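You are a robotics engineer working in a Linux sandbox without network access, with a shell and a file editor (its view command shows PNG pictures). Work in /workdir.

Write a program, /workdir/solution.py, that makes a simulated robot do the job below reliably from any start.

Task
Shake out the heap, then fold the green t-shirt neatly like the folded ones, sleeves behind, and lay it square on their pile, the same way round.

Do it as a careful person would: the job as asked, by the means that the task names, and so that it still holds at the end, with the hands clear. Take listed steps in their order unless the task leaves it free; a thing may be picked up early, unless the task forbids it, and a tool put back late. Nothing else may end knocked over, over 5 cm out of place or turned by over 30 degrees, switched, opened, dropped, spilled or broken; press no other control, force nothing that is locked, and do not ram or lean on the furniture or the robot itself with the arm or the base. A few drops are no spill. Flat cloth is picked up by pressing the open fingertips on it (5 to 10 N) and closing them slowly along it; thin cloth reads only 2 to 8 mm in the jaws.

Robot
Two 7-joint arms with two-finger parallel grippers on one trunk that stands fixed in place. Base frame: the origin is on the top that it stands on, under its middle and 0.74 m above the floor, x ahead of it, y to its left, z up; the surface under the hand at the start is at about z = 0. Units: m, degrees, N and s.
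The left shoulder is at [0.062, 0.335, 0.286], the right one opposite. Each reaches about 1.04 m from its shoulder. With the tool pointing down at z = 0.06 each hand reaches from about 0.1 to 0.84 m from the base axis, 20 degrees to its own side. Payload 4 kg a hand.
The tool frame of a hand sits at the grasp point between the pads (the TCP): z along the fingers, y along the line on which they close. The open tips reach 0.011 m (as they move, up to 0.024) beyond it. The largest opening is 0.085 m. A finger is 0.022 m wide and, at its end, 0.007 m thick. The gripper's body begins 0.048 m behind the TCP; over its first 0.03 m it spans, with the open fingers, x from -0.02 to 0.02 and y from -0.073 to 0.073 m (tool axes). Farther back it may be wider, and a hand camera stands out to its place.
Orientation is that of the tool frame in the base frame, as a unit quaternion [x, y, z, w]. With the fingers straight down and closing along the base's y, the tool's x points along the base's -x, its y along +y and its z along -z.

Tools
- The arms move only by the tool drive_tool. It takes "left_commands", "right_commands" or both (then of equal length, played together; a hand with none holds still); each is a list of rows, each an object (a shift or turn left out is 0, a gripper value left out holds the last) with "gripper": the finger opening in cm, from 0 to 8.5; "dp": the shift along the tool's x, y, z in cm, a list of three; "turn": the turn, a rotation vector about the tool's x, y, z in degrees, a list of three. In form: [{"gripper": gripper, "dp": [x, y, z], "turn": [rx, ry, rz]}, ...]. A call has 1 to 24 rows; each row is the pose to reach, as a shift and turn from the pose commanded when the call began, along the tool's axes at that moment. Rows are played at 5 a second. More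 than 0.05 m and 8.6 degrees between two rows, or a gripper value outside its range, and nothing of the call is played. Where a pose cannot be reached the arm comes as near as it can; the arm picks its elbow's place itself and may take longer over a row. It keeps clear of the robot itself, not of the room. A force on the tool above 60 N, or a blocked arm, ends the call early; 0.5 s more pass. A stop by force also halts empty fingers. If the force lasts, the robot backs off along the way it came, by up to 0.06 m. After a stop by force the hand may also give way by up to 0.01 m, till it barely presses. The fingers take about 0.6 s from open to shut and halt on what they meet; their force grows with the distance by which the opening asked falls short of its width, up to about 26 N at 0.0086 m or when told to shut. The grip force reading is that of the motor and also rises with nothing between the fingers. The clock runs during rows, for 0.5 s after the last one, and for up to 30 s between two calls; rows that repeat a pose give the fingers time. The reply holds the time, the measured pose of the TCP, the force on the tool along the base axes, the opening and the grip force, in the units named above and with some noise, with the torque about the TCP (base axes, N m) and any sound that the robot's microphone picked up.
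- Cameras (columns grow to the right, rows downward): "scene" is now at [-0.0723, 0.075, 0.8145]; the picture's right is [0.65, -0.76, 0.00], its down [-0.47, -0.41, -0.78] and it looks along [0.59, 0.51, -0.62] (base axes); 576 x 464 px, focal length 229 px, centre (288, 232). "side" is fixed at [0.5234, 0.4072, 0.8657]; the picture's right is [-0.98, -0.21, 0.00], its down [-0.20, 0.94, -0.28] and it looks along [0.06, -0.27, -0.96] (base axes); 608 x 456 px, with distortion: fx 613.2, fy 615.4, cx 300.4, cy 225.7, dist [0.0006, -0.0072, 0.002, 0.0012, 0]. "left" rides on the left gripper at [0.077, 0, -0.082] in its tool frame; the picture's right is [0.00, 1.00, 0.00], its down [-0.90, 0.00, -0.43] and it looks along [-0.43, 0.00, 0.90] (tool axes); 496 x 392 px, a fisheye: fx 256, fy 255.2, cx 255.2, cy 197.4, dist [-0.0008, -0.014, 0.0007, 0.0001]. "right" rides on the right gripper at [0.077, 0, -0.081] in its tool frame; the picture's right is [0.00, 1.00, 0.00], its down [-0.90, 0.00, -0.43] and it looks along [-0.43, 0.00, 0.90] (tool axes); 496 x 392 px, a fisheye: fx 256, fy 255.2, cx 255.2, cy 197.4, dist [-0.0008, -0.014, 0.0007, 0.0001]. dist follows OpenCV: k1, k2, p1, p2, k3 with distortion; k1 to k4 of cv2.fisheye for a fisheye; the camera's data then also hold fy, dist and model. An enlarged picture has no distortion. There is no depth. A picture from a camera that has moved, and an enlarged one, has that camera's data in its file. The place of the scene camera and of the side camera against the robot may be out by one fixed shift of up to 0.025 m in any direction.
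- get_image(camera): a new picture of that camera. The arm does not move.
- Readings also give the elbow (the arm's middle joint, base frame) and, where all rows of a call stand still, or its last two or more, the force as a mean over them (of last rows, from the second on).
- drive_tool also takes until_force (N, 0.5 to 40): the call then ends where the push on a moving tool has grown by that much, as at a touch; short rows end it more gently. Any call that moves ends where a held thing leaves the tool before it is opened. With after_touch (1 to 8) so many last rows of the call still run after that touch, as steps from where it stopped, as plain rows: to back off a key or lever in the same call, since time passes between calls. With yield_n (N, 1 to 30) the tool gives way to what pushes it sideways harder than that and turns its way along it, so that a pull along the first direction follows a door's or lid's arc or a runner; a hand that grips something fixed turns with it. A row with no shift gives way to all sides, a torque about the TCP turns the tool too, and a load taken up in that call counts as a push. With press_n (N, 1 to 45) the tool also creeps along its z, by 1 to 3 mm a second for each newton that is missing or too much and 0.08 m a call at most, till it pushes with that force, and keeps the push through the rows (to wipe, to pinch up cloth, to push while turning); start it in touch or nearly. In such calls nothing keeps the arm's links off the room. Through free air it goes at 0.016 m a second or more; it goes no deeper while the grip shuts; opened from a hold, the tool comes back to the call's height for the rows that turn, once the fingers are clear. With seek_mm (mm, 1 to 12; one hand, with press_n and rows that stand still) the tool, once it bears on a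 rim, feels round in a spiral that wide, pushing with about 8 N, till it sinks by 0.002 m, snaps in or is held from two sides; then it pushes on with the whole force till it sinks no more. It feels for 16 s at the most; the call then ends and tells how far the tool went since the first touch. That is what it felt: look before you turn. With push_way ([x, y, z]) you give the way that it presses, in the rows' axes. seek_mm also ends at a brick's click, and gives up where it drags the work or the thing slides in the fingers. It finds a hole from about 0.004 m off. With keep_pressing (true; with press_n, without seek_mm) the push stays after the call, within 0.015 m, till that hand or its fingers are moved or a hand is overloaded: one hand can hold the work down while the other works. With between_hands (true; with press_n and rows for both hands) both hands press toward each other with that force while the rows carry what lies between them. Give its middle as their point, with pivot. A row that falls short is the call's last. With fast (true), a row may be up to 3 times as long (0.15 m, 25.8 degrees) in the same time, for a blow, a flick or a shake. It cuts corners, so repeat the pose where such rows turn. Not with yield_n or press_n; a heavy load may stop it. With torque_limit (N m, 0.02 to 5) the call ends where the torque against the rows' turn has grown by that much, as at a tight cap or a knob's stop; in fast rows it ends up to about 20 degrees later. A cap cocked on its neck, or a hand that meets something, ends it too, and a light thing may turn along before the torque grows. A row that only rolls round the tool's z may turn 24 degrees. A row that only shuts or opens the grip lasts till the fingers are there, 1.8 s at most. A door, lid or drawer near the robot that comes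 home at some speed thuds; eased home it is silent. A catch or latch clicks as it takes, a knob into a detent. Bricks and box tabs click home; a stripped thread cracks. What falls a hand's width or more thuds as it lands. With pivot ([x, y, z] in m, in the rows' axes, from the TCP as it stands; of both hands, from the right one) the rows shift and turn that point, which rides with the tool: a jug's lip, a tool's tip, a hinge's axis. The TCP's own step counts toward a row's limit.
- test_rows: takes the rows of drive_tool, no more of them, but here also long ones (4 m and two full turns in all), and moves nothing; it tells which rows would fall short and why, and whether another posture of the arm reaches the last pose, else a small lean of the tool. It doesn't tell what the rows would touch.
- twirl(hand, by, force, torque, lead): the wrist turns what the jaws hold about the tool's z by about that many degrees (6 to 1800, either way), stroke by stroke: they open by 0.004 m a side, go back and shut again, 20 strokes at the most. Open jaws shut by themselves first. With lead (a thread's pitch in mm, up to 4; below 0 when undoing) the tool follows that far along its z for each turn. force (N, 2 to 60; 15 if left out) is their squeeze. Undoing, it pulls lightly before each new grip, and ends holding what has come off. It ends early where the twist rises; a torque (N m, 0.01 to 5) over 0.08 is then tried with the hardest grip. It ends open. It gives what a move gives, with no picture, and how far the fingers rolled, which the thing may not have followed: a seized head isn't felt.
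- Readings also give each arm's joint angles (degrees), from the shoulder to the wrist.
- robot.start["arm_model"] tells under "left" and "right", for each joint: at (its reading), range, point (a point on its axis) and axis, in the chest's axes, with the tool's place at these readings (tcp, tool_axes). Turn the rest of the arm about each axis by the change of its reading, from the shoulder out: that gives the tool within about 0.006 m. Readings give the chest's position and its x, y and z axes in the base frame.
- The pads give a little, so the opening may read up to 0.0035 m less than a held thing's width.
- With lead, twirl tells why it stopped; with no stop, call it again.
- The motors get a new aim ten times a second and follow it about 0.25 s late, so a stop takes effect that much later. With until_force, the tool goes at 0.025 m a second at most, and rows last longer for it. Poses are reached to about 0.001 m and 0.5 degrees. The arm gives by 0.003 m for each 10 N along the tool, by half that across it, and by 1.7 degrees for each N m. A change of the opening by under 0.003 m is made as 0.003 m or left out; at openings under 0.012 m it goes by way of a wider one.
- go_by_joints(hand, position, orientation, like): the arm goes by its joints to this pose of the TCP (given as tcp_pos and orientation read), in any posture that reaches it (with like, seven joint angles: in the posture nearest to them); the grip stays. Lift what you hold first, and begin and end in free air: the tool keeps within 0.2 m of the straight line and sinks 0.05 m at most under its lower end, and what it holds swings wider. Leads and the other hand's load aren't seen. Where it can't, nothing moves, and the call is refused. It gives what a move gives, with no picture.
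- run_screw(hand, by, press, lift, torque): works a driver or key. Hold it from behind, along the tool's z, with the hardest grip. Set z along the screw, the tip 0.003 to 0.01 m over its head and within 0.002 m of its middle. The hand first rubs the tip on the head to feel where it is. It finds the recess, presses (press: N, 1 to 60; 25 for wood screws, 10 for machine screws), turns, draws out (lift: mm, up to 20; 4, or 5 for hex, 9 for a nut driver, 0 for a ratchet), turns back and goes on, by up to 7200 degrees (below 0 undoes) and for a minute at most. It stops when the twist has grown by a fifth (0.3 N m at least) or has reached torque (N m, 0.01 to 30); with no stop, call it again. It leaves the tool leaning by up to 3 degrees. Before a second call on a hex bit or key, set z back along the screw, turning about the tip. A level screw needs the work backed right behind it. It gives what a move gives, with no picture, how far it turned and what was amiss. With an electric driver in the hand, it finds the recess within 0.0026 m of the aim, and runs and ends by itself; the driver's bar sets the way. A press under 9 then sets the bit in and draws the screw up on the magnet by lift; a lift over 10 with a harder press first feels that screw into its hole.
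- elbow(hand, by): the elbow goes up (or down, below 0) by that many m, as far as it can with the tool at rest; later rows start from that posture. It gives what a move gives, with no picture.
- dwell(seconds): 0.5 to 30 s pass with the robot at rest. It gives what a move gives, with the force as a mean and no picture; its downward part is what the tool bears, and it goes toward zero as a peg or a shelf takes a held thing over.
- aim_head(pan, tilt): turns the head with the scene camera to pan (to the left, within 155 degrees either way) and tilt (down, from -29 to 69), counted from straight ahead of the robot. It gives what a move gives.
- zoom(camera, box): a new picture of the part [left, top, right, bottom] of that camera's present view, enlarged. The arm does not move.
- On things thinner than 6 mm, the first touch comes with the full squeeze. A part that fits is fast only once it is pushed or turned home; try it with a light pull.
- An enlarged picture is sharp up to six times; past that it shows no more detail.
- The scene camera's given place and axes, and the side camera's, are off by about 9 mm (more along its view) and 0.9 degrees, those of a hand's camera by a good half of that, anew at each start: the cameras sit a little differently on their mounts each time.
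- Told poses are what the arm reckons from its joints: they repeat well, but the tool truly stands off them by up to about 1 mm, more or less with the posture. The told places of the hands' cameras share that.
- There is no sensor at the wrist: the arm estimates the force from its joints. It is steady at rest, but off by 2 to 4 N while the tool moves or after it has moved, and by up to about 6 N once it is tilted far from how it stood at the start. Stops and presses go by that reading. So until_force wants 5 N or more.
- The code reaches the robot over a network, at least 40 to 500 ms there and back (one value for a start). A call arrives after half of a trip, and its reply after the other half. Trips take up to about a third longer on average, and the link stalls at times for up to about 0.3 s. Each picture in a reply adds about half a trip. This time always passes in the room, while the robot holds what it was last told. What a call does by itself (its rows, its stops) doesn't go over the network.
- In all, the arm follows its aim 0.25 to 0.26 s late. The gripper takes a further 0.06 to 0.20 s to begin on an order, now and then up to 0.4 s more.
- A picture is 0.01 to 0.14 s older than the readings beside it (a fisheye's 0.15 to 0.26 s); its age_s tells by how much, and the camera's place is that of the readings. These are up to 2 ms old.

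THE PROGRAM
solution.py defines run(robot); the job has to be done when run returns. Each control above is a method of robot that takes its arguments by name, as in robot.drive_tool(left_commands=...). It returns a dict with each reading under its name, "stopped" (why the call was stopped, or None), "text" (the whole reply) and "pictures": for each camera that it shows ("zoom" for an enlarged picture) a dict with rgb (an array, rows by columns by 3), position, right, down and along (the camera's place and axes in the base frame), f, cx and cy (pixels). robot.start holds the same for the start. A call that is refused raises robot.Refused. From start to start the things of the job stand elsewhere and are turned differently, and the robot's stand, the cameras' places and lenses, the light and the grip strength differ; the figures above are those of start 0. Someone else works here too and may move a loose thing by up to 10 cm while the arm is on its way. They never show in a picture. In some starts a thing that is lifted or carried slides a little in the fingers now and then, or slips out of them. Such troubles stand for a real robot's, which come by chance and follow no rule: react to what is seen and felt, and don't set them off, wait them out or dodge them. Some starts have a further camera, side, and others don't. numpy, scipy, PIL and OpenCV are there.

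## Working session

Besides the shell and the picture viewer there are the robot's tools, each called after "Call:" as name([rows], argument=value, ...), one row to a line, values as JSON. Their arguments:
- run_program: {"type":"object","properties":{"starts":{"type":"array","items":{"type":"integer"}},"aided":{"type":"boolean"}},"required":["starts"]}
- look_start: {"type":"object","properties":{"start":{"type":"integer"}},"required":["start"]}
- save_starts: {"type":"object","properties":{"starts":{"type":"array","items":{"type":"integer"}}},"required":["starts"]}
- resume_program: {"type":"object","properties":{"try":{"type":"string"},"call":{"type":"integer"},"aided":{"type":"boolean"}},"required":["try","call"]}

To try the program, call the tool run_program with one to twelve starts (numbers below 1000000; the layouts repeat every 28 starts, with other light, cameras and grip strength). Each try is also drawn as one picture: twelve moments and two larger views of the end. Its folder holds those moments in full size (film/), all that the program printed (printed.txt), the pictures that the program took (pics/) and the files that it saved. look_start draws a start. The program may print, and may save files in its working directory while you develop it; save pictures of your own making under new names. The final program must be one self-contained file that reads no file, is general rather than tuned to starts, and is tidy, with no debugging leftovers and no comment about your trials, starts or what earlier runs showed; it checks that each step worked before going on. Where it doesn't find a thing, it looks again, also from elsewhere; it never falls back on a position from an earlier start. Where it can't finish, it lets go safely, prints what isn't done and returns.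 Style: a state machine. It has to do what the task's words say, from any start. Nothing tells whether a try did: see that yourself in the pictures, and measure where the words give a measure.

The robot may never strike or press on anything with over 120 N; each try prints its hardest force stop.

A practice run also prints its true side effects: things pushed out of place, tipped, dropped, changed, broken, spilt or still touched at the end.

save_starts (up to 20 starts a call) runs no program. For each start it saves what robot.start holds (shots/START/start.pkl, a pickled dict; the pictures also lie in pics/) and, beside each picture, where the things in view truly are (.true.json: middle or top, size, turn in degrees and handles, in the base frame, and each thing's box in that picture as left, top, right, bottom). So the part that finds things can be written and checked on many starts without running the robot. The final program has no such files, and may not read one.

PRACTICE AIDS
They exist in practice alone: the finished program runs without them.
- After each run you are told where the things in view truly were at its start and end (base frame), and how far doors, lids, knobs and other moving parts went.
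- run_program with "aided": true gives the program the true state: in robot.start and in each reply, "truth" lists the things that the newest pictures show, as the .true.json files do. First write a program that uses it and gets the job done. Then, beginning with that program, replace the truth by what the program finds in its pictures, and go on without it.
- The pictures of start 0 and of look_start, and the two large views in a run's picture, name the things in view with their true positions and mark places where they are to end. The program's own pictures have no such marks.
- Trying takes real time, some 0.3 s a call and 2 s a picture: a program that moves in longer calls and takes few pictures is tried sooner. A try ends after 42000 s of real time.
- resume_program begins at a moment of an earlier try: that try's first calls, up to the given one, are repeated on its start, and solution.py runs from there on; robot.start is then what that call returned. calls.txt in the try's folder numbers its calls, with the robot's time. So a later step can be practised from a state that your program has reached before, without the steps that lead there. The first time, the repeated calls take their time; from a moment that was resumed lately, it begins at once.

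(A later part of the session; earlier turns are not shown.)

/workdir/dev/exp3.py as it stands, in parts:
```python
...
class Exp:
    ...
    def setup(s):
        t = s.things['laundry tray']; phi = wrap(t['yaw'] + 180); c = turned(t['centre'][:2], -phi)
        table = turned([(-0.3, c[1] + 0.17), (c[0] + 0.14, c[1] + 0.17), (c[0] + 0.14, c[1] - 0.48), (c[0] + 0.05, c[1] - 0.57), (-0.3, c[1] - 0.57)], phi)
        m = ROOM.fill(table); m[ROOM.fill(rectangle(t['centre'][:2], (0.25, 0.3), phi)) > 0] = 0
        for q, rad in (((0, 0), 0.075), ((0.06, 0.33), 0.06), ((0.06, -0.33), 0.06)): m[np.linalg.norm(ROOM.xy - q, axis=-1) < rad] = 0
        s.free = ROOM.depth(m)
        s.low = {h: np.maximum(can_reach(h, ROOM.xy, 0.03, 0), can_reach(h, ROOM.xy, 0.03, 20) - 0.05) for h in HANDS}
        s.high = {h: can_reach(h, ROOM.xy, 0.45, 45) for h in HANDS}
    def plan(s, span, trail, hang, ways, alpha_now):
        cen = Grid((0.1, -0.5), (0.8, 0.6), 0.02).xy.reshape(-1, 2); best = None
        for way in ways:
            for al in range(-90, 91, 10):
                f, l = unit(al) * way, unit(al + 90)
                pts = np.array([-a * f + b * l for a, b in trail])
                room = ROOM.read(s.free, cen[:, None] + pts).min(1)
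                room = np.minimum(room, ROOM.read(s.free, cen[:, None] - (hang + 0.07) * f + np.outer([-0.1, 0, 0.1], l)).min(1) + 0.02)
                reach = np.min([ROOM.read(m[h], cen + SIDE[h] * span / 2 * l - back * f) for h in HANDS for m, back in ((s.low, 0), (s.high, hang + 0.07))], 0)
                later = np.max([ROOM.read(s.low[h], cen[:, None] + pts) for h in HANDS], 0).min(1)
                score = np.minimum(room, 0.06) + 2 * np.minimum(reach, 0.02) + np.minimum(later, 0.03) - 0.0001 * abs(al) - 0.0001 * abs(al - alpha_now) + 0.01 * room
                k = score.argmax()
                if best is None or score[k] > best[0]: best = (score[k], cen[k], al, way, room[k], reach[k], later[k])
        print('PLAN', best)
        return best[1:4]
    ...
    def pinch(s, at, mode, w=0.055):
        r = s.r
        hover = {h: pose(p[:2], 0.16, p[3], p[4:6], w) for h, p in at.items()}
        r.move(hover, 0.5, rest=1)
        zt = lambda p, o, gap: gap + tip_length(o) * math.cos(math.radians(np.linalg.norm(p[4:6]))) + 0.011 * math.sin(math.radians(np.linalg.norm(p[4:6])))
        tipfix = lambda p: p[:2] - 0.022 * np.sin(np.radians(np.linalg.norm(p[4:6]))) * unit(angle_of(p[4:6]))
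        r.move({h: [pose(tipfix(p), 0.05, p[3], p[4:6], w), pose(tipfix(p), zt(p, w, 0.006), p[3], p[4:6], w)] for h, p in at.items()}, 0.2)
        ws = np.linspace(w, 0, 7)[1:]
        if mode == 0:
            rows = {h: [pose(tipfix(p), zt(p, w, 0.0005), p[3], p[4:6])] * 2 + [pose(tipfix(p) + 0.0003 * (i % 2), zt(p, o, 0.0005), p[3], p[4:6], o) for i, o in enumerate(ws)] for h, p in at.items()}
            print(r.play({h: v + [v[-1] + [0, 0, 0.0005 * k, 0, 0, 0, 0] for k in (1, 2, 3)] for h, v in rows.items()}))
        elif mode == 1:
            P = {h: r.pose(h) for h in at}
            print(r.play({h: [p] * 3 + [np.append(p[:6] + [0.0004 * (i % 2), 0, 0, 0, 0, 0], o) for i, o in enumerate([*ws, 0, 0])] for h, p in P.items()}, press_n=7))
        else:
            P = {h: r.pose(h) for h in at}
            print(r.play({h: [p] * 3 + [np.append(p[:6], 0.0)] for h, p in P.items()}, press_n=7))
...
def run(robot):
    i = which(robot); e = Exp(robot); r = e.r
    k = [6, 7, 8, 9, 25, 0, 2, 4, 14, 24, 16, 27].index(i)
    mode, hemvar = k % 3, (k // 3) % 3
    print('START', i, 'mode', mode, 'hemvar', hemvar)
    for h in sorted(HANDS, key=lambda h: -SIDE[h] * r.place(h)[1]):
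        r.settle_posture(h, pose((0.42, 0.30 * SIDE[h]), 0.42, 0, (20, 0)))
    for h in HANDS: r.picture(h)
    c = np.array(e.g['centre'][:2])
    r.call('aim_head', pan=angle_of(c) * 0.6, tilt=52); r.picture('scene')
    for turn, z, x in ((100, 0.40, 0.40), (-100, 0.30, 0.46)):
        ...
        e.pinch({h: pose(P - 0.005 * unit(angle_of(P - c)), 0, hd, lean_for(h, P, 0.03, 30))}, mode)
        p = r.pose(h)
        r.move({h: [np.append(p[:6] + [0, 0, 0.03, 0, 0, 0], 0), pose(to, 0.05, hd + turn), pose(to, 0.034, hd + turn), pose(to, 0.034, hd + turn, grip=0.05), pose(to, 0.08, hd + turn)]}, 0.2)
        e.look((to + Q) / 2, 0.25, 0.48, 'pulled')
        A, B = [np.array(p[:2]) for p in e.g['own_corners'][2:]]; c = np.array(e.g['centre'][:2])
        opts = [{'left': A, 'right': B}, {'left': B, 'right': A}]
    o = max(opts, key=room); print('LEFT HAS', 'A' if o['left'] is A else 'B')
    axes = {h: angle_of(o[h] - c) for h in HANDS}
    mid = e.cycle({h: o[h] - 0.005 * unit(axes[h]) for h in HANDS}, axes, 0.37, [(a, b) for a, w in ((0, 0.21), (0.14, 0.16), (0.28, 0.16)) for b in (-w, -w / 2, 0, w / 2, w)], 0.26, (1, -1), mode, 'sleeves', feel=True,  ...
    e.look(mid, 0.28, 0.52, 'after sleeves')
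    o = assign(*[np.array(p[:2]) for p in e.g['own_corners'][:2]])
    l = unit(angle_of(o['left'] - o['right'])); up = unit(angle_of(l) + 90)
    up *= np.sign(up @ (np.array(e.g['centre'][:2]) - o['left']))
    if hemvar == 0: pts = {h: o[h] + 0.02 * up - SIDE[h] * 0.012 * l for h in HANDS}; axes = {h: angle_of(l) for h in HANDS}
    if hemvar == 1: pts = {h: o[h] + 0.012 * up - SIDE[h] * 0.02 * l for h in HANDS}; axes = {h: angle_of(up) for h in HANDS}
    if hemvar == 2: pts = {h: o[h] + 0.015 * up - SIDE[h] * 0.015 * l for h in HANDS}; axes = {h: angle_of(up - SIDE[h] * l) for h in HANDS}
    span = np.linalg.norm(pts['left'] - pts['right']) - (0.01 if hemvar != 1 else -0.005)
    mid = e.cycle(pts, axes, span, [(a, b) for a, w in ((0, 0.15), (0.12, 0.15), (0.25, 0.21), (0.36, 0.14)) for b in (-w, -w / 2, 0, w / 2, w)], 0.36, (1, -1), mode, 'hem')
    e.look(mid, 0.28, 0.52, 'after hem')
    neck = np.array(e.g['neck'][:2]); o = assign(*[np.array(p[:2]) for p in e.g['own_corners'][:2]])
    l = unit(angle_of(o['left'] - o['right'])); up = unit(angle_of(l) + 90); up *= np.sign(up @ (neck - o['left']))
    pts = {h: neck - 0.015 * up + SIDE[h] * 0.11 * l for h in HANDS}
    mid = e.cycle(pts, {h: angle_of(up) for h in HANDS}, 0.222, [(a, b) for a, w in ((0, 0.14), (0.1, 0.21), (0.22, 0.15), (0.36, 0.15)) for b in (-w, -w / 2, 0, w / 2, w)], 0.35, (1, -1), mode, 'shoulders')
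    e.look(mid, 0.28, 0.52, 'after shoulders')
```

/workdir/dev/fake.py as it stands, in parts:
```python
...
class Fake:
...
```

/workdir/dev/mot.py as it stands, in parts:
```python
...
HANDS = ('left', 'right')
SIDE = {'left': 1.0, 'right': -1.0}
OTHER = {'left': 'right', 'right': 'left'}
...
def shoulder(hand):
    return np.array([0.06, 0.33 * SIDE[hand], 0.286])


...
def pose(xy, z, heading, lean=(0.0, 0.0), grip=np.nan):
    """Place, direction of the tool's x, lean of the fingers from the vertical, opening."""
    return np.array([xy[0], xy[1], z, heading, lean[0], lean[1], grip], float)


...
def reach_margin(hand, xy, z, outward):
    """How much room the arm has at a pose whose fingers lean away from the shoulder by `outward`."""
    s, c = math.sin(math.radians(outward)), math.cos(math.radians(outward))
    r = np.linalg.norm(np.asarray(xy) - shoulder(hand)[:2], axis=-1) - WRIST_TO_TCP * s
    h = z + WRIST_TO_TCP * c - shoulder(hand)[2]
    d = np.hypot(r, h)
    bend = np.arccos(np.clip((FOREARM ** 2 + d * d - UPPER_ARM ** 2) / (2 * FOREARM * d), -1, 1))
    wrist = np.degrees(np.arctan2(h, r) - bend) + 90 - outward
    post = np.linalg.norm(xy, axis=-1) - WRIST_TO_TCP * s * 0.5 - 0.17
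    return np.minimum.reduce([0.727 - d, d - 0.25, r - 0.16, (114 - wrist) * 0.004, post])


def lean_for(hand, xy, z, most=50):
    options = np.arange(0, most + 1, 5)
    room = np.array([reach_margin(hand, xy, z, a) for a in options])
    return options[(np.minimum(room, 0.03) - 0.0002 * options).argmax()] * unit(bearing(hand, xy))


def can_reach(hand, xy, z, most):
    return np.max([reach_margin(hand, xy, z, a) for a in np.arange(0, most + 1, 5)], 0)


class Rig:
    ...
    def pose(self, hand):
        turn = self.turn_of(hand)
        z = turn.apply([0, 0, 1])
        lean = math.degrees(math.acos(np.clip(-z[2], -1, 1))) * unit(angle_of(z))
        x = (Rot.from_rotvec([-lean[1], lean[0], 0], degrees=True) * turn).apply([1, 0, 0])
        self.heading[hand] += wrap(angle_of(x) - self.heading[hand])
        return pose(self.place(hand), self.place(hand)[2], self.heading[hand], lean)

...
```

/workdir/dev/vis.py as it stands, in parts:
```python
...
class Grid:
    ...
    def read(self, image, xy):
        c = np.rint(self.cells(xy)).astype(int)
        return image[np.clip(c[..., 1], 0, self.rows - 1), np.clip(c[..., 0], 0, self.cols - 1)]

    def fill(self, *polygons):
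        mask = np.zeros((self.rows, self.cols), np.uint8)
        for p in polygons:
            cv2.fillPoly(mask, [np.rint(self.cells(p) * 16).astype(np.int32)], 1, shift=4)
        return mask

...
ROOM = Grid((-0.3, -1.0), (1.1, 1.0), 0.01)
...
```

View /workdir/view/o.jpg

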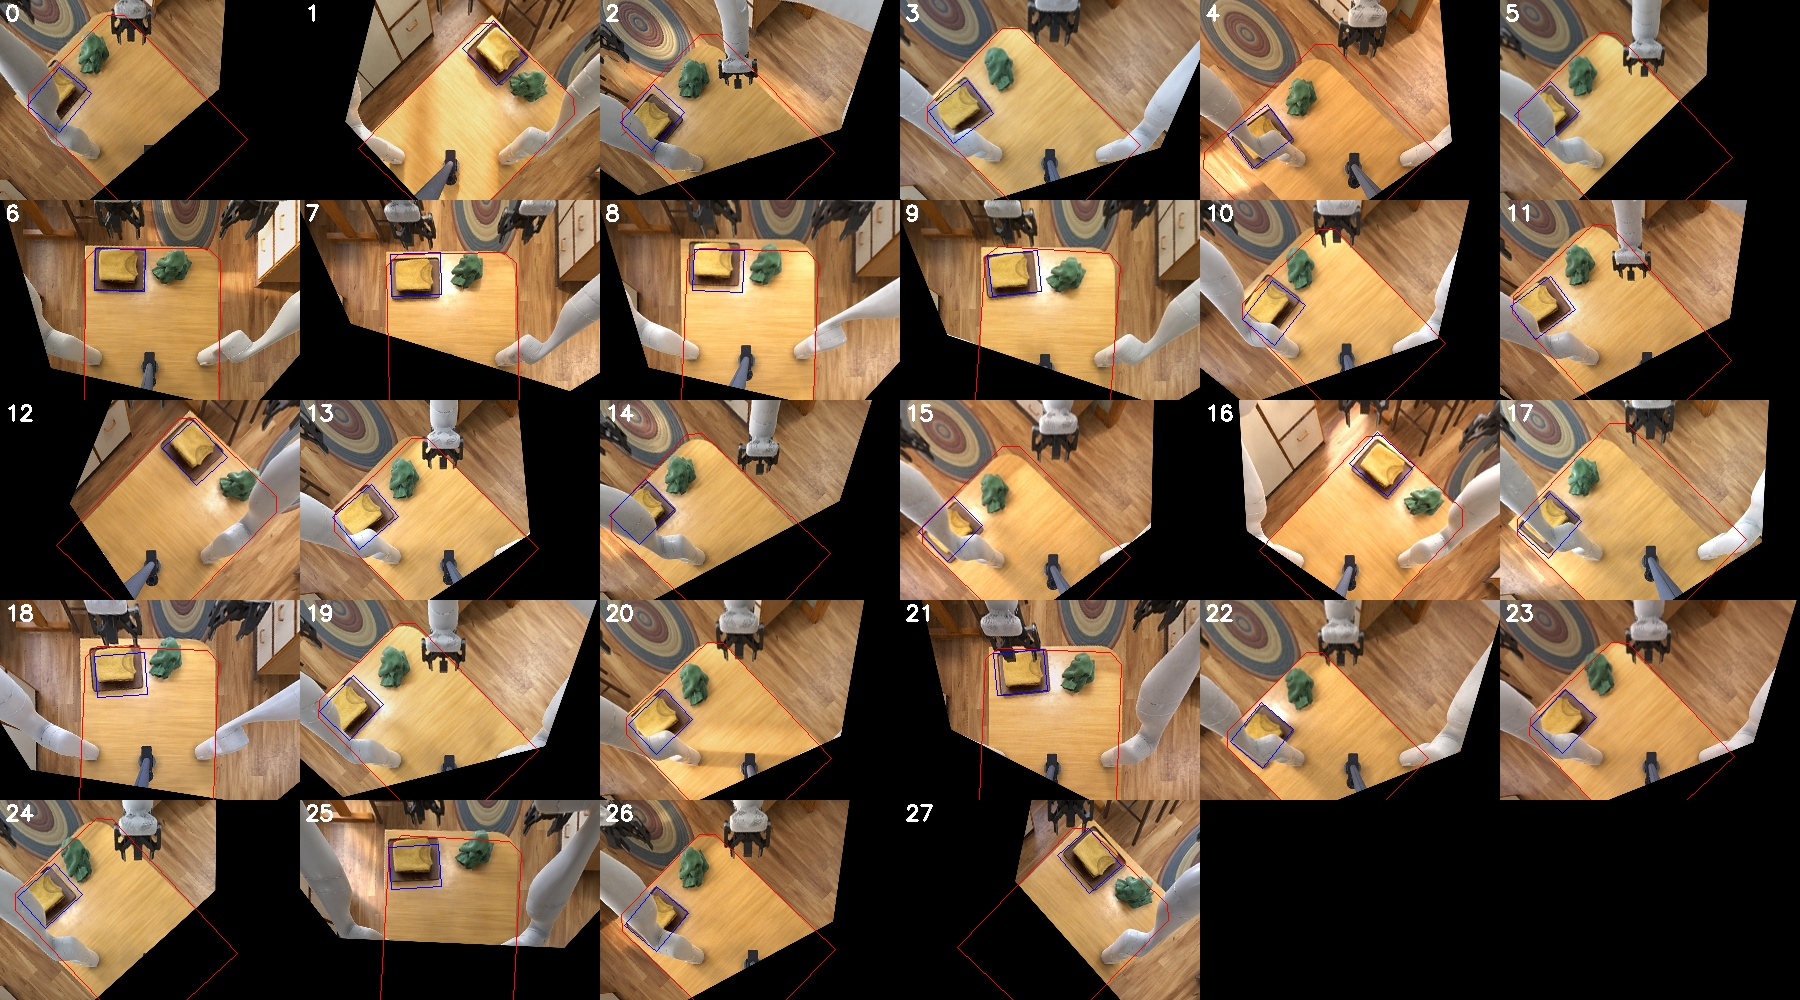

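```bash
cd /workdir; python3 - <<'E'
s=open('dev/exp3.py').read()
s=s.replace("        m = ROOM.fill(table);","        table = pickle.load(open('/workdir/dev/layouts.pkl', 'rb'))[s.i]['table']\n        m = ROOM.fill(table);")
s=s.replace("e = Exp(robot); r = e.r","e = Exp(robot); r = e.r; e.i = i")
s=s.replace("0, 2, 4, 14","0, 2, 22, 14")
s=s.replace("hover = {h: pose(p[:2], 0.16, p[3], p[4:6], w)","hover = {h: pose(p[:2], 0.16, p[3], lean_for(h, p[:2], 0.16, 40), w)")
s=s.replace("for b in (-w, -w / 2, 0, w / 2, w)]","for b in np.linspace(-w, w, 7)]")
s=s.replace("((0, 0.21), (0.14, 0.16), (0.28, 0.16))","((0, 0.19), (0.07, 0.17), (0.14, 0.16), (0.21, 0.16), (0.28, 0.16))")
s=s.replace("((0, 0.15), (0.12, 0.15), (0.25, 0.21), (0.36, 0.14))","((0, 0.15), (0.08, 0.15), (0.16, 0.16), (0.25, 0.21), (0.3, 0.2), (0.36, 0.14))")
s=s.replace("((0, 0.14), (0.1, 0.21), (0.22, 0.15), (0.36, 0.15))","((0, 0.14), (0.1, 0.21), (0.16, 0.18), (0.22, 0.15), (0.29, 0.15), (0.36, 0.15))")
s=s.replace("reach = np.min([ROOM.read(m[h], cen + SIDE[h] * span / 2 * l - back * f) for h in HANDS for m, back in ((s.low, 0), (s.high, hang + 0.07))], 0)","reach = np.min([ROOM.read(m[h], cen + SIDE[h] * span / 2 * l - back * f) for h in HANDS for m, back in ((s.low, 0), (s.mid, hang / 2), (s.high, hang + 0.07))], 0)")
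s=s.replace("        s.high = {","        s.mid = {h: can_reach(h, ROOM.xy, 0.22, 30) for h in HANDS}\n        s.high = {")
open('dev/exp3.py','w').write(s)
s=open('dev/mot.py').read()
s=s.replace("    return np.minimum.reduce([0.727 - d, d - 0.25, r - 0.16, (114 - wrist) * 0.004, post])","    other = np.linalg.norm(np.asarray(xy) - shoulder(OTHER[hand])[:2], axis=-1) - 0.24\n    return np.minimum.reduce([0.727 - d, d - 0.25, r - 0.16, (114 - wrist) * 0.004, post, other])")
s=s.replace("np.minimum(room, 0.03) - 0.0002","np.minimum(room, 0.015) - 0.0002")
open('dev/mot.py','w').write(s)
E
cat > solution.py <<'E'
import sys; sys.path.insert(0, '/workdir/dev')
import numpy as np
np.set_printoptions(precision=3, suppress=True, legacy='1.25')
from exp3 import run
E
cd /tmp/fk; python3 - <<'E' 2>&1 | grep -E "START|PLAN|Error|Trace|File|PULL" | cut -c1-200 
import sys; sys.path.insert(0,'/workdir/dev')
import fake, exp3, numpy as np
np.set_printoptions(precision=3,suppress=True,legacy='1.25')
for i in [6, 7, 8, 9, 25, 0, 2, 22, 14, 24, 16, 27]:
    f=fake.Fake(i); exp3.run(f); print('clock_end',f.st['clock'])
E
```

```text
START 6 mode 0 hemvar 0
PLAN (0.11403451146911016, array([ 0.34, -0.18]), 0, -1, 0.044999998, 0.03654668031579078, 0.03567288985831335)
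PLAN (0.05323099057044656, array([ 0.68, -0.14]), 0, 1, 0.005, 0.01569673225482575, 0.02476404589747455)
PLAN (0.08200982696161925, array([0.48, 0.  ]), 90, 1, 0.024999999, 0.0213042831448933, 0.026783308745307155)
START 7 mode 1 hemvar 0
PLAN (0.1015863318164458, array([ 0.34, -0.18]), 0, -1, 0.035, 0.03654668031579078, 0.03567288985831335)
PLAN (0.05655476127922825, array([ 0.68, -0.12]), 0, 1, -0.005, 0.027255089810593144, 0.02925824035672525)
PLAN (0.06259572311042659, array([ 0.66, -0.16]), 10, 1, 0.015, 0.03018512172212595, 0.017099202643648836)
START 8 mode 2 hemvar 0
PLAN (0.10120950631583628, array([ 0.34, -0.18]), 0, -1, 0.035, 0.03654668031579078, 0.03567288985831335)
PLAN (0.06397743448782198, array([ 0.68, -0.14]), 0, 1, 0.015, 0.01569673225482575, 0.02476404589747455)
PLAN (0.05761992453642118, array([ 0.7 , -0.18]), 0, 1, -0.005, 0.027056592164353008, 0.03497192844208358)
START 9 mode 0 hemvar 1
PLAN (0.1120145111345139, array([ 0.34, -0.16]), 0, -1, 0.042999998, 0.035147330339949046, 0.03567288985831335)
PLAN (0.07037172023972582, array([ 0.68, -0.12]), 0, 1, 0.009, 0.027255089810593144, 0.02925824035672525)
PLAN (0.07046086159056676, array([0.48, 0.02]), 90, 1, 0.015, 0.03673379400657528, 0.025334342209612504)
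START 25 mode 1 hemvar 1
PLAN (0.11495320247979395, array([ 0.5 , -0.04]), 90, 1, 0.065, 0.023058928759318142, 0.035147330339949046)
PLAN (0.07463509243774627, array([ 0.32, -0.26]), 20, -1, 0.015, 0.025706605111728453, 0.028328157299974788)
PLAN (0.09243562495969743, array([ 0.32, -0.2 ]), 10, -1, 0.030969, 0.03567288985831335, 0.035147330339949046)
START 0 mode 2 hemvar 1
PULL left [0.531 0.377] [0.44 0.29] 30.56686006877942
PLAN (0.12474879549479877, array([0.52, 0.2 ]), 60, 1, 0.078999996, 0.020262975904404484, 0.05611925780649607)
PLAN (0.11530298918883293, array([ 0.6 , -0.06]), -50, 1, 0.051, 0.019615099714943407, 0.042842712474619016)
PLAN (0.12412147543396738, array([ 0.6 , -0.02]), -30, 1, 0.058968995, 0.028328157299974732, 0.04178005607210744)
START 2 mode 0 hemvar 2
PULL left [0.475 0.401] [0.38 0.35] 25.063431919104715
PLAN (0.11006671834682275, array([0.38, 0.32]), -30, -1, 0.050968997, 0.0460069929215019, 0.03802877548915695)
PLAN (0.06873238007266583, array([0.68, 0.12]), -40, 1, 0.009, 0.029641140052813195, 0.025706605111728453)
PLAN (0.06432011745086981, array([0.64, 0.1 ]), -60, 1, 0.005, 0.04120328687749164, 0.025334342209612504)
START 22 mode 1 hemvar 2
PLAN (0.06898191313513913, array([0.34, 0.28]), -30, -1, 0.009, 0.043196045170125874, 0.02925824035672525)
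PLAN (-0.0008886947770676162, array([0.66, 0.06]), -40, 1, -0.065, 0.020192236625153792, 0.03459060435491962)
PLAN (0.0076800125128662685, array([0.68, 0.18]), -10, 1, -0.058968995, 0.02870057685088806, 0.03294688127912365)
START 14 mode 2 hemvar 2
PULL left [0.627 0.382] [0.55 0.24] -40.06630125851376
PLAN (0.0899342954370286, array([0.4 , 0.38]), -30, -1, 0.036969, 0.03313000567495328, 0.02400757564888173)
PLAN (0.038504623905650764, array([0.66, 0.16]), -40, 1, 0.009, 0.021191350105144655, -0.004627954081203617)
PLAN (0.06587588701248147, array([0.68, 0.18]), -50, 1, 0.005, 0.028263466628750344, 0.026783308745307155)
START 24 mode 0 hemvar 0
PULL left [0.531 0.398] [0.47 0.3 ] 22.242787842481306
PLAN (0.12240556883764275, array([0.54, 0.02]), -40, 1, 0.065, 0.0223538406167135, 0.0460069929215019)
PLAN (0.08689992258145753, array([0.66, 0.06]), -40, 1, 0.022999998, 0.020192236625153792, 0.03459060435491962)
PLAN (0.10209368900851043, array([0.68, 0.22]), 0, 1, 0.044968996, 0.021519660642443303, 0.01834492728576037)
START 16 mode 1 hemvar 0
PLAN (0.04463155299758009, array([ 0.32, -0.08]), 40, -1, -0.016999997, 0.038806130178211024, 0.041896201004170935)
PLAN (0.01221002730451542, array([0.54, 0.18]), 50, 1, -0.044968996, 0.028700576850888115, 0.024007575648881674)
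PLAN (0.023392180067988617, array([0.54, 0.16]), 50, 1, -0.030969, 0.028328157299974788, 0.021049731745427985)
START 27 mode 2 hemvar 0
PULL right [ 0.497 -0.379] [ 0.4  -0.28] 33.528867269726504
PLAN (0.0729303528589271, array([0.28, 0.08]), -30, -1, 0.009, 0.036155281280882995, 0.026977156035922073)
PLAN (0.04220461158194801, array([0.58, 0.12]), 40, 1, -0.022999998, 0.021725046566048067, 0.04000000000000001)
PLAN (0.04629592069665656, array([0.56, 0.14]), 50, 1, -0.016968999, 0.02076809620810599, 0.04377558326431952)
```

Call:
run_program(starts=[6,7,8,9,25,0,2,22,14,24,16,27], aided=true)

```text
start 6: the program ran to its end; ended at 99 s after 47 calls; force stops 0; side effects: none; picture: runs/006_start6/film.png
truly, at the start (base frame, m): green t-shirt middle [0.59, -0.135, 0.032], its own corners (two of the hem, then the upper outer ends) [[0.667, -0.153, 0.001], [0.595, -0.14, 0.001], [0.57, -0.026, 0.001], [0.62, -0.224, 0.001]], the middle of its top edge [0.516, -0.089, 0.005], 21% lying open; folded yellow t-shirt middle [0.578, 0.179, 0.037], turned -180.0 degrees; folded red t-shirt middle [0.581, 0.18, 0.016], turned 178.0 degrees; laundry tray middle [0.581, 0.182, 0.007], turned 179.0 degrees
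truly, at the end (base frame, m): green t-shirt middle [0.529, -0.21, 0.005], its own corners (two of the hem, then the upper outer ends) [[0.36, -0.394, 0.002], [0.288, -0.11, 0.002], [0.564, -0.085, 0.014], [0.604, -0.284, 0.012]], the middle of its top edge [0.716, -0.177, 0.002], 83% lying open; folded yellow t-shirt middle [0.578, 0.179, 0.037], turned -180.0 degrees; folded red t-shirt middle [0.581, 0.18, 0.016], turned 178.0 degrees

PLAN (0.08309153660522607, array([ 0.68, -0.18]), 10, 1, 0.015, 0.028700576850888115, 0.03294688127912365)
shoulders a0 -0.5846305207051614 d0 0.22 {'left': array([  0.321,  -0.092,   0.   , -90.585,   0.   ,  -0.   ,     nan]), 'right': array([  0.319,  -0.312,   0.   , -90.585,   0.   ,   0.   ,     nan])}
#39 drive_tool real 6 clock 80.1  {'fast': True}
      l 6 [0.3194, -0.092, 0.1587] F [-1.0, -0.3, -1.5] w 0.0552 0.1 [38, 37, -33, 88, 23, 61, 13]
      r 6 [0.3192, -0.3117, 0.1595] F [2.2, 2.5, 0.2] w 0.0552 0.1 [-3, 7, -8, 131, 1, 41, -95]
#40 drive_tool real 8 clock 81.5  
      l 4 [0.3214, -0.092, 0.026] F [-0.4, -1.4, 0.6] w 0.0552 0.1 [41, 49, -26, 95, 29, 43, 8]
      r 4 [0.3189, -0.313, 0.0253] F [2.5, -0.6, 3.4] w 0.0552 0.2 [2, 31, -1, 141, 7, 7, -101]
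#41 drive_tool real 80 clock 85.4  
      l 11 [0.3218, -0.0923, 0.0265] F [-2.2, -0.5, 1.8] w 0.0023 37.0 [41, 48, -26, 95, 29, 42, 7]
      r 11 [0.3198, -0.312, 0.0268] F [2.1, 0.4, 3.2] w 0.0023 37.0 [1, 30, -2, 141, 6, 7, -100]
None
#42 drive_tool real 67 clock 88.3  
      l 11 [0.2463, -0.1443, 0.4593] F [-0.2, -0.7, 0.5] w 0.0023 37.1 [54, 29, -33, 43, 17, 106, 1]
      r 11 [0.2858, -0.3603, 0.4599] F [1.2, -0.7, -0.4] w 0.0023 36.7 [-7, -10, 0, 87, 0, 103, -72]
#43 get_image real 3 clock None  
TRUTH shoulders hanging {'centre': [0.265, -0.255, 0.271], 'top_z': 0.454, 'own_corners': [[0.322, -0.388, 0.054], [0.244, -0.126, 0.05], [0.202, -0.123, 0.329], [0.228, -0.374, 0.352]], 'lies_open': 0.14, 'neck': [0.24, -0.256, 0.432]}
#44 drive_tool real 128 clock 92.6  
      l 18 [0.662, -0.074, 0.0335] F [-2.0, 0.9, -1.0] w 0.0023 37.2 [27, 72, -26, 35, 27, 70, 37]
      r 18 [0.6992, -0.2867, 0.0319] F [-0.8, 1.8, 0.7] w 0.0023 37.4 [3, 60, -1, 58, 1, 61, -84]
#45 drive_tool real 45 clock 94.5  
      l 4 [0.6629, -0.0737, 0.0738] F [-1.6, 0.4, -0.8] w 0.0499 0.0 [27, 69, -26, 33, 26, 75, 38]
      r 4 [0.6995, -0.2869, 0.0724] F [0.7, 1.3, 0.1] w 0.0499 0.1 [3, 57, -1, 57, 1, 65, -84]
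#46 drive_tool real 14 clock 98.8  {'fast': True}
      l 9 [0.3588, 0.3587, 0.3605] F [-1.5, -0.3, -0.5] w 0.0849 0.0 [-22, -1, -16, 97, 0, 83, 5]
      r 9 [0.4446, -0.227, 0.4289] F [1.9, -0.9, 1.0] w 0.0851 0.0 [-15, 9, -37, 76, 6, 89, -5]
#47 zoom real 2 clock None  
TRUTH after shoulders {'centre': [0.529, -0.21, 0.005], 'top_z': 0.027, 'own_corners': [[0.36, -0.394, 0.002], [0.288, -0.11, 0.002], [0.564, -0.085, 0.014], [0.604, -0.284, 0.012]], 'lies_open': 0.83, 'neck': [0.716, -0.177, 0.002]}

start 7: the program ran to its end; ended at 118 s after 47 calls; force stops 0; side effects: none; picture: runs/006_start7/film.png
truly, at the start (base frame, m): green t-shirt middle [0.595, -0.12, 0.032], its own corners (two of the hem, then the upper outer ends) [[0.673, -0.106, 0.001], [0.602, -0.123, 0.001], [0.534, -0.028, 0.001], [0.659, -0.19, 0.001]], the middle of its top edge [0.509, -0.108, 0.005], 21% lying open; folded yellow t-shirt middle [0.55, 0.201, 0.037], turned -177.0 degrees; folded red t-shirt middle [0.554, 0.201, 0.016], turned -180.0 degrees; laundry tray middle [0.553, 0.204, 0.007], turned -178.0 degrees
truly, at the end (base frame, m): green t-shirt middle [0.5, -0.195, 0.005], its own corners (two of the hem, then the upper outer ends) [[0.325, -0.372, 0.002], [0.299, -0.088, 0.002], [0.551, 0.043, 0.008], [0.573, -0.275, 0.013]], the middle of its top edge [0.686, -0.158, 0.002], 85% lying open; folded yellow t-shirt middle [0.544, 0.218, 0.037], turned -175.0 degrees; folded red t-shirt middle [0.55, 0.217, 0.016], turned -178.0 degrees; laundry tray middle [0.547, 0.221, 0.007], turned -176.0 degrees
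3018512172212595, 0.017099202643648836)
shoulders a0 10.596120350589047 d0 0.22 {'left': array([  0.261,  -0.056,   0.   , -79.404,   0.   ,  -0.   ,     nan]), 'right': array([  0.301,  -0.272,   0.   , -79.404,   0.   ,   0.   ,     nan])}
#39 drive_tool real 6 clock 91.6  {'fast': True}
      l 6 [0.2599, -0.0554, 0.1587] F [0.6, 0.5, -0.4] w 0.0552 0.0 [41, 30, -30, 100, 18, 54, 0]
      r 6 [0.3006, -0.2714, 0.16] F [-2.5, 0.5, 0.4] w 0.0552 0.0 [-102, -35, -82, 131, -40, 61, -35]
#40 drive_tool real 24 clock 93.8  
      l 4 [0.2615, -0.0557, 0.0255] F [-0.9, 2.3, 0.6] w 0.0552 0.0 [47, 43, -21, 108, 27, 33, -7]
      r 4 [0.3018, -0.2721, 0.0265] F [-0.3, -0.8, 0.4] w 0.0552 0.2 [-125, -48, -112, 141, -75, 45, -6]
#41 drive_tool real 256 clock 102.2  {'press_n': 7}
      l 11 [0.263, -0.0568, 0.0262] F [2.2, 1.3, 7.0] w 0.0069 2.9 [48, 42, -21, 108, 27, 33, -8]
      r 11 [0.3029, -0.2721, 0.0259] F [1.2, 0.7, 5.9] w 0.0032 6.2 [-125, -49, -112, 141, -75, 45, -6]
None
#42 drive_tool real 82 clock 105.3  
      l 11 [0.2286, -0.1236, 0.4564] F [-0.1, 0.4, -1.9] w 0.0023 23.3 [56, 29, -32, 42, 16, 111, 1]
      r 11 [0.2649, -0.3436, 0.458] F [-1.0, 0.4, -1.4] w 0.0028 5.4 [-82, -23, -40, 89, -15, 108, -40]
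#43 get_image real 7 clock None  
TRUTH shoulders hanging {'centre': [0.249, -0.241, 0.264], 'top_z': 0.446, 'own_corners': [[0.316, -0.377, 0.049], [0.268, -0.115, 0.036], [0.179, -0.103, 0.333], [0.238, -0.332, 0.332]], 'lies_open': 0.14, 'neck': [0.22, -0.239, 0.42]}
#44 drive_tool real 174 clock 110.2  
      l 18 [0.6405, -0.0533, 0.0307] F [-0.7, 0.6, 1.0] w 0.0023 23.4 [27, 71, -24, 36, 23, 75, 38]
      r 18 [0.6785, -0.2676, 0.0313] F [-2.1, -1.3, -0.2] w 0.0028 5.6 [-154, -68, -123, 63, -54, 73, -54]
#45 drive_tool real 43 clock 112.7  
      l 3 [0.6392, -0.0539, 0.071] F [0.0, 1.0, 1.0] w 0.0497 0.1 [27, 69, -24, 34, 22, 79, 39]
      r 3 [0.6787, -0.267, 0.0703] F [-1.7, -0.6, -2.9] w 0.0499 0.0 [-153, -65, -121, 61, -53, 77, -55]
#46 drive_tool real 14 clock 117.2  {'fast': True}
      l 9 [0.3614, 0.3602, 0.3601] F [-0.2, -0.1, 0.5] w 0.0851 0.0 [-16, -1, -10, 97, 0, 83, 6]
      r 9 [0.4259, -0.2098, 0.4288] F [-2.0, -0.3, -0.8] w 0.0849 0.1 [-121, -8, -126, 78, -8, 90, 11]
#47 zoom real 2 clock None  
TRUTH after shoulders {'centre': [0.5, -0.195, 0.005], 'top_z': 0.026, 'own_corners': [[0.325, -0.372, 0.002], [0.299, -0.088, 0.002], [0.551, 0.043, 0.008], [0.573, -0.275, 0.013]], 'lies_open': 0.85, 'neck': [0.686, -0.158, 0.002]}

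start 8: the program ran to its end; ended at 117 s after 47 calls; force stops 0; side effects: none; picture: runs/006_start8/film.png
truly, at the start (base frame, m): green t-shirt middle [0.561, -0.124, 0.032], its own corners (two of the hem, then the upper outer ends) [[0.638, -0.105, 0.001], [0.568, -0.126, 0.001], [0.494, -0.036, 0.001], [0.629, -0.189, 0.001]], the middle of its top edge [0.474, -0.117, 0.005], 21% lying open; folded yellow t-shirt middle [0.572, 0.185, 0.037], turned 180.0 degrees; folded red t-shirt middle [0.574, 0.187, 0.016], turned 177.0 degrees; laundry tray middle [0.575, 0.188, 0.007], turned 178.0 degrees
truly, at the end (base frame, m): green t-shirt middle [0.539, -0.186, 0.005], its own corners (two of the hem, then the upper outer ends) [[0.333, -0.3, 0.002], [0.332, -0.044, 0.002], [0.656, 0.029, 0.017], [0.597, -0.292, 0.013]], the middle of its top edge [0.729, -0.186, 0.002], 87% lying open; folded yellow t-shirt middle [0.572, 0.185, 0.037], turned 180.0 degrees; folded red t-shirt middle [0.574, 0.187, 0.016], turned 177.0 degrees; laundry tray middle [0.575, 0.188, 0.007], turned 178.0 degrees
989, array([ 0.7 , -0.18]), 0, 1, -0.005, 0.027056592164353008, 0.03497192844208358)
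shoulders a0 -0.5968094512291771 d0 0.22 {'left': array([  0.298,  -0.023,   0.   , -90.597,   0.   ,  -0.   ,     nan]), 'right': array([ 0.296, -0.243,  0.   , 89.403,  0.   ,  0.   ,    nan])}
#39 drive_tool real 9 clock 96.5  {'fast': True}
      l 6 [0.2998, -0.0236, 0.1604] F [-0.1, -1.1, -0.6] w 0.0548 0.1 [42, 26, -18, 102, 10, 52, 24]
      r 6 [0.2957, -0.2436, 0.1604] F [-0.6, 0.9, 2.1] w 0.0552 0.0 [-43, 33, -89, 131, 41, 56, 17]
#40 drive_tool real 32 clock 98.8  
      l 4 [0.2975, -0.0231, 0.0254] F [-0.1, -0.8, 2.0] w 0.0548 0.0 [48, 40, -11, 110, 15, 30, 20]
      r 4 [0.296, -0.2423, 0.0256] F [0.2, 1.6, 1.1] w 0.0552 0.0 [-18, 45, -55, 141, 78, 37, -13]
#41 drive_tool real 61 clock 101.0  {'press_n': 7}
      l 4 [0.2997, -0.0249, 0.0264] F [1.6, -0.1, 7.7] w 0.002 43.8 [48, 40, -10, 110, 15, 30, 20]
      r 4 [0.2961, -0.2423, 0.0261] F [0.1, 1.8, 6.0] w 0.0024 44.3 [-18, 45, -55, 141, 79, 36, -14]
None
#42 drive_tool real 65 clock 104.0  
      l 10 [0.2825, -0.0682, 0.4565] F [0.0, -0.6, -0.5] w 0.002 44.0 [50, 23, -19, 50, 7, 107, 23]
      r 10 [0.283, -0.2907, 0.4588] F [-0.3, 0.2, 1.3] w 0.0024 43.4 [-69, 30, -128, 86, 24, 111, 35]
#43 get_image real 7 clock None  
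TRUTH shoulders hanging {'centre': [0.289, -0.186, 0.264], 'top_z': 0.45, 'own_corners': [[0.356, -0.295, 0.052], [0.334, -0.059, 0.038], [0.229, -0.03, 0.341], [0.241, -0.301, 0.334]], 'lies_open': 0.16, 'neck': [0.253, -0.181, 0.43]}
#44 drive_tool real 120 clock 108.9  
      l 18 [0.7015, -0.0729, 0.0322] F [1.0, -0.7, -0.1] w 0.002 43.5 [28, 72, -13, 32, 14, 65, 53]
      r 18 [0.6988, -0.29, 0.0315] F [-0.6, 0.2, 1.0] w 0.0024 44.1 [-18, 76, -67, 57, 66, 80, 55]
#45 drive_tool real 77 clock 111.0  
      l 4 [0.701, -0.0734, 0.0727] F [0.1, -1.3, -0.9] w 0.05 0.1 [29, 70, -13, 30, 13, 70, 53]
      r 4 [0.699, -0.2898, 0.0712] F [-0.9, 0.1, -0.6] w 0.05 0.1 [-17, 73, -68, 55, 63, 83, 57]
#46 drive_tool real 26 clock 116.0  {'fast': True}
      l 9 [0.361, 0.3612, 0.3589] F [0.6, -1.0, 0.0] w 0.0848 0.0 [3, -1, 9, 98, 0, 83, 6]
      r 9 [0.4616, -0.2013, 0.4283] F [-0.8, -0.4, 2.6] w 0.0848 0.0 [11, 10, -7, 73, 1, 89, -1]
#47 zoom real 3 clock None  
TRUTH after shoulders {'centre': [0.539, -0.186, 0.005], 'top_z': 0.025, 'own_corners': [[0.333, -0.3, 0.002], [0.332, -0.044, 0.002], [0.656, 0.029, 0.017], [0.597, -0.292, 0.013]], 'lies_open': 0.87, 'neck': [0.729, -0.186, 0.002]}

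start 9: the program ran to its end; ended at 122 s after 47 calls; force stops 0; side effects: none; picture: runs/006_start9/film.png
truly, at the start (base frame, m): green t-shirt middle [0.546, -0.122, 0.032], its own corners (two of the hem, then the upper outer ends) [[0.623, -0.14, 0.001], [0.551, -0.127, 0.001], [0.526, -0.013, 0.001], [0.576, -0.211, 0.001]], the middle of its top edge [0.472, -0.076, 0.005], 21% lying open; folded yellow t-shirt middle [0.556, 0.208, 0.037], turned -173.0 degrees; folded red t-shirt middle [0.564, 0.208, 0.016], turned -175.0 degrees; laundry tray middle [0.559, 0.211, 0.007], turned -174.0 degrees
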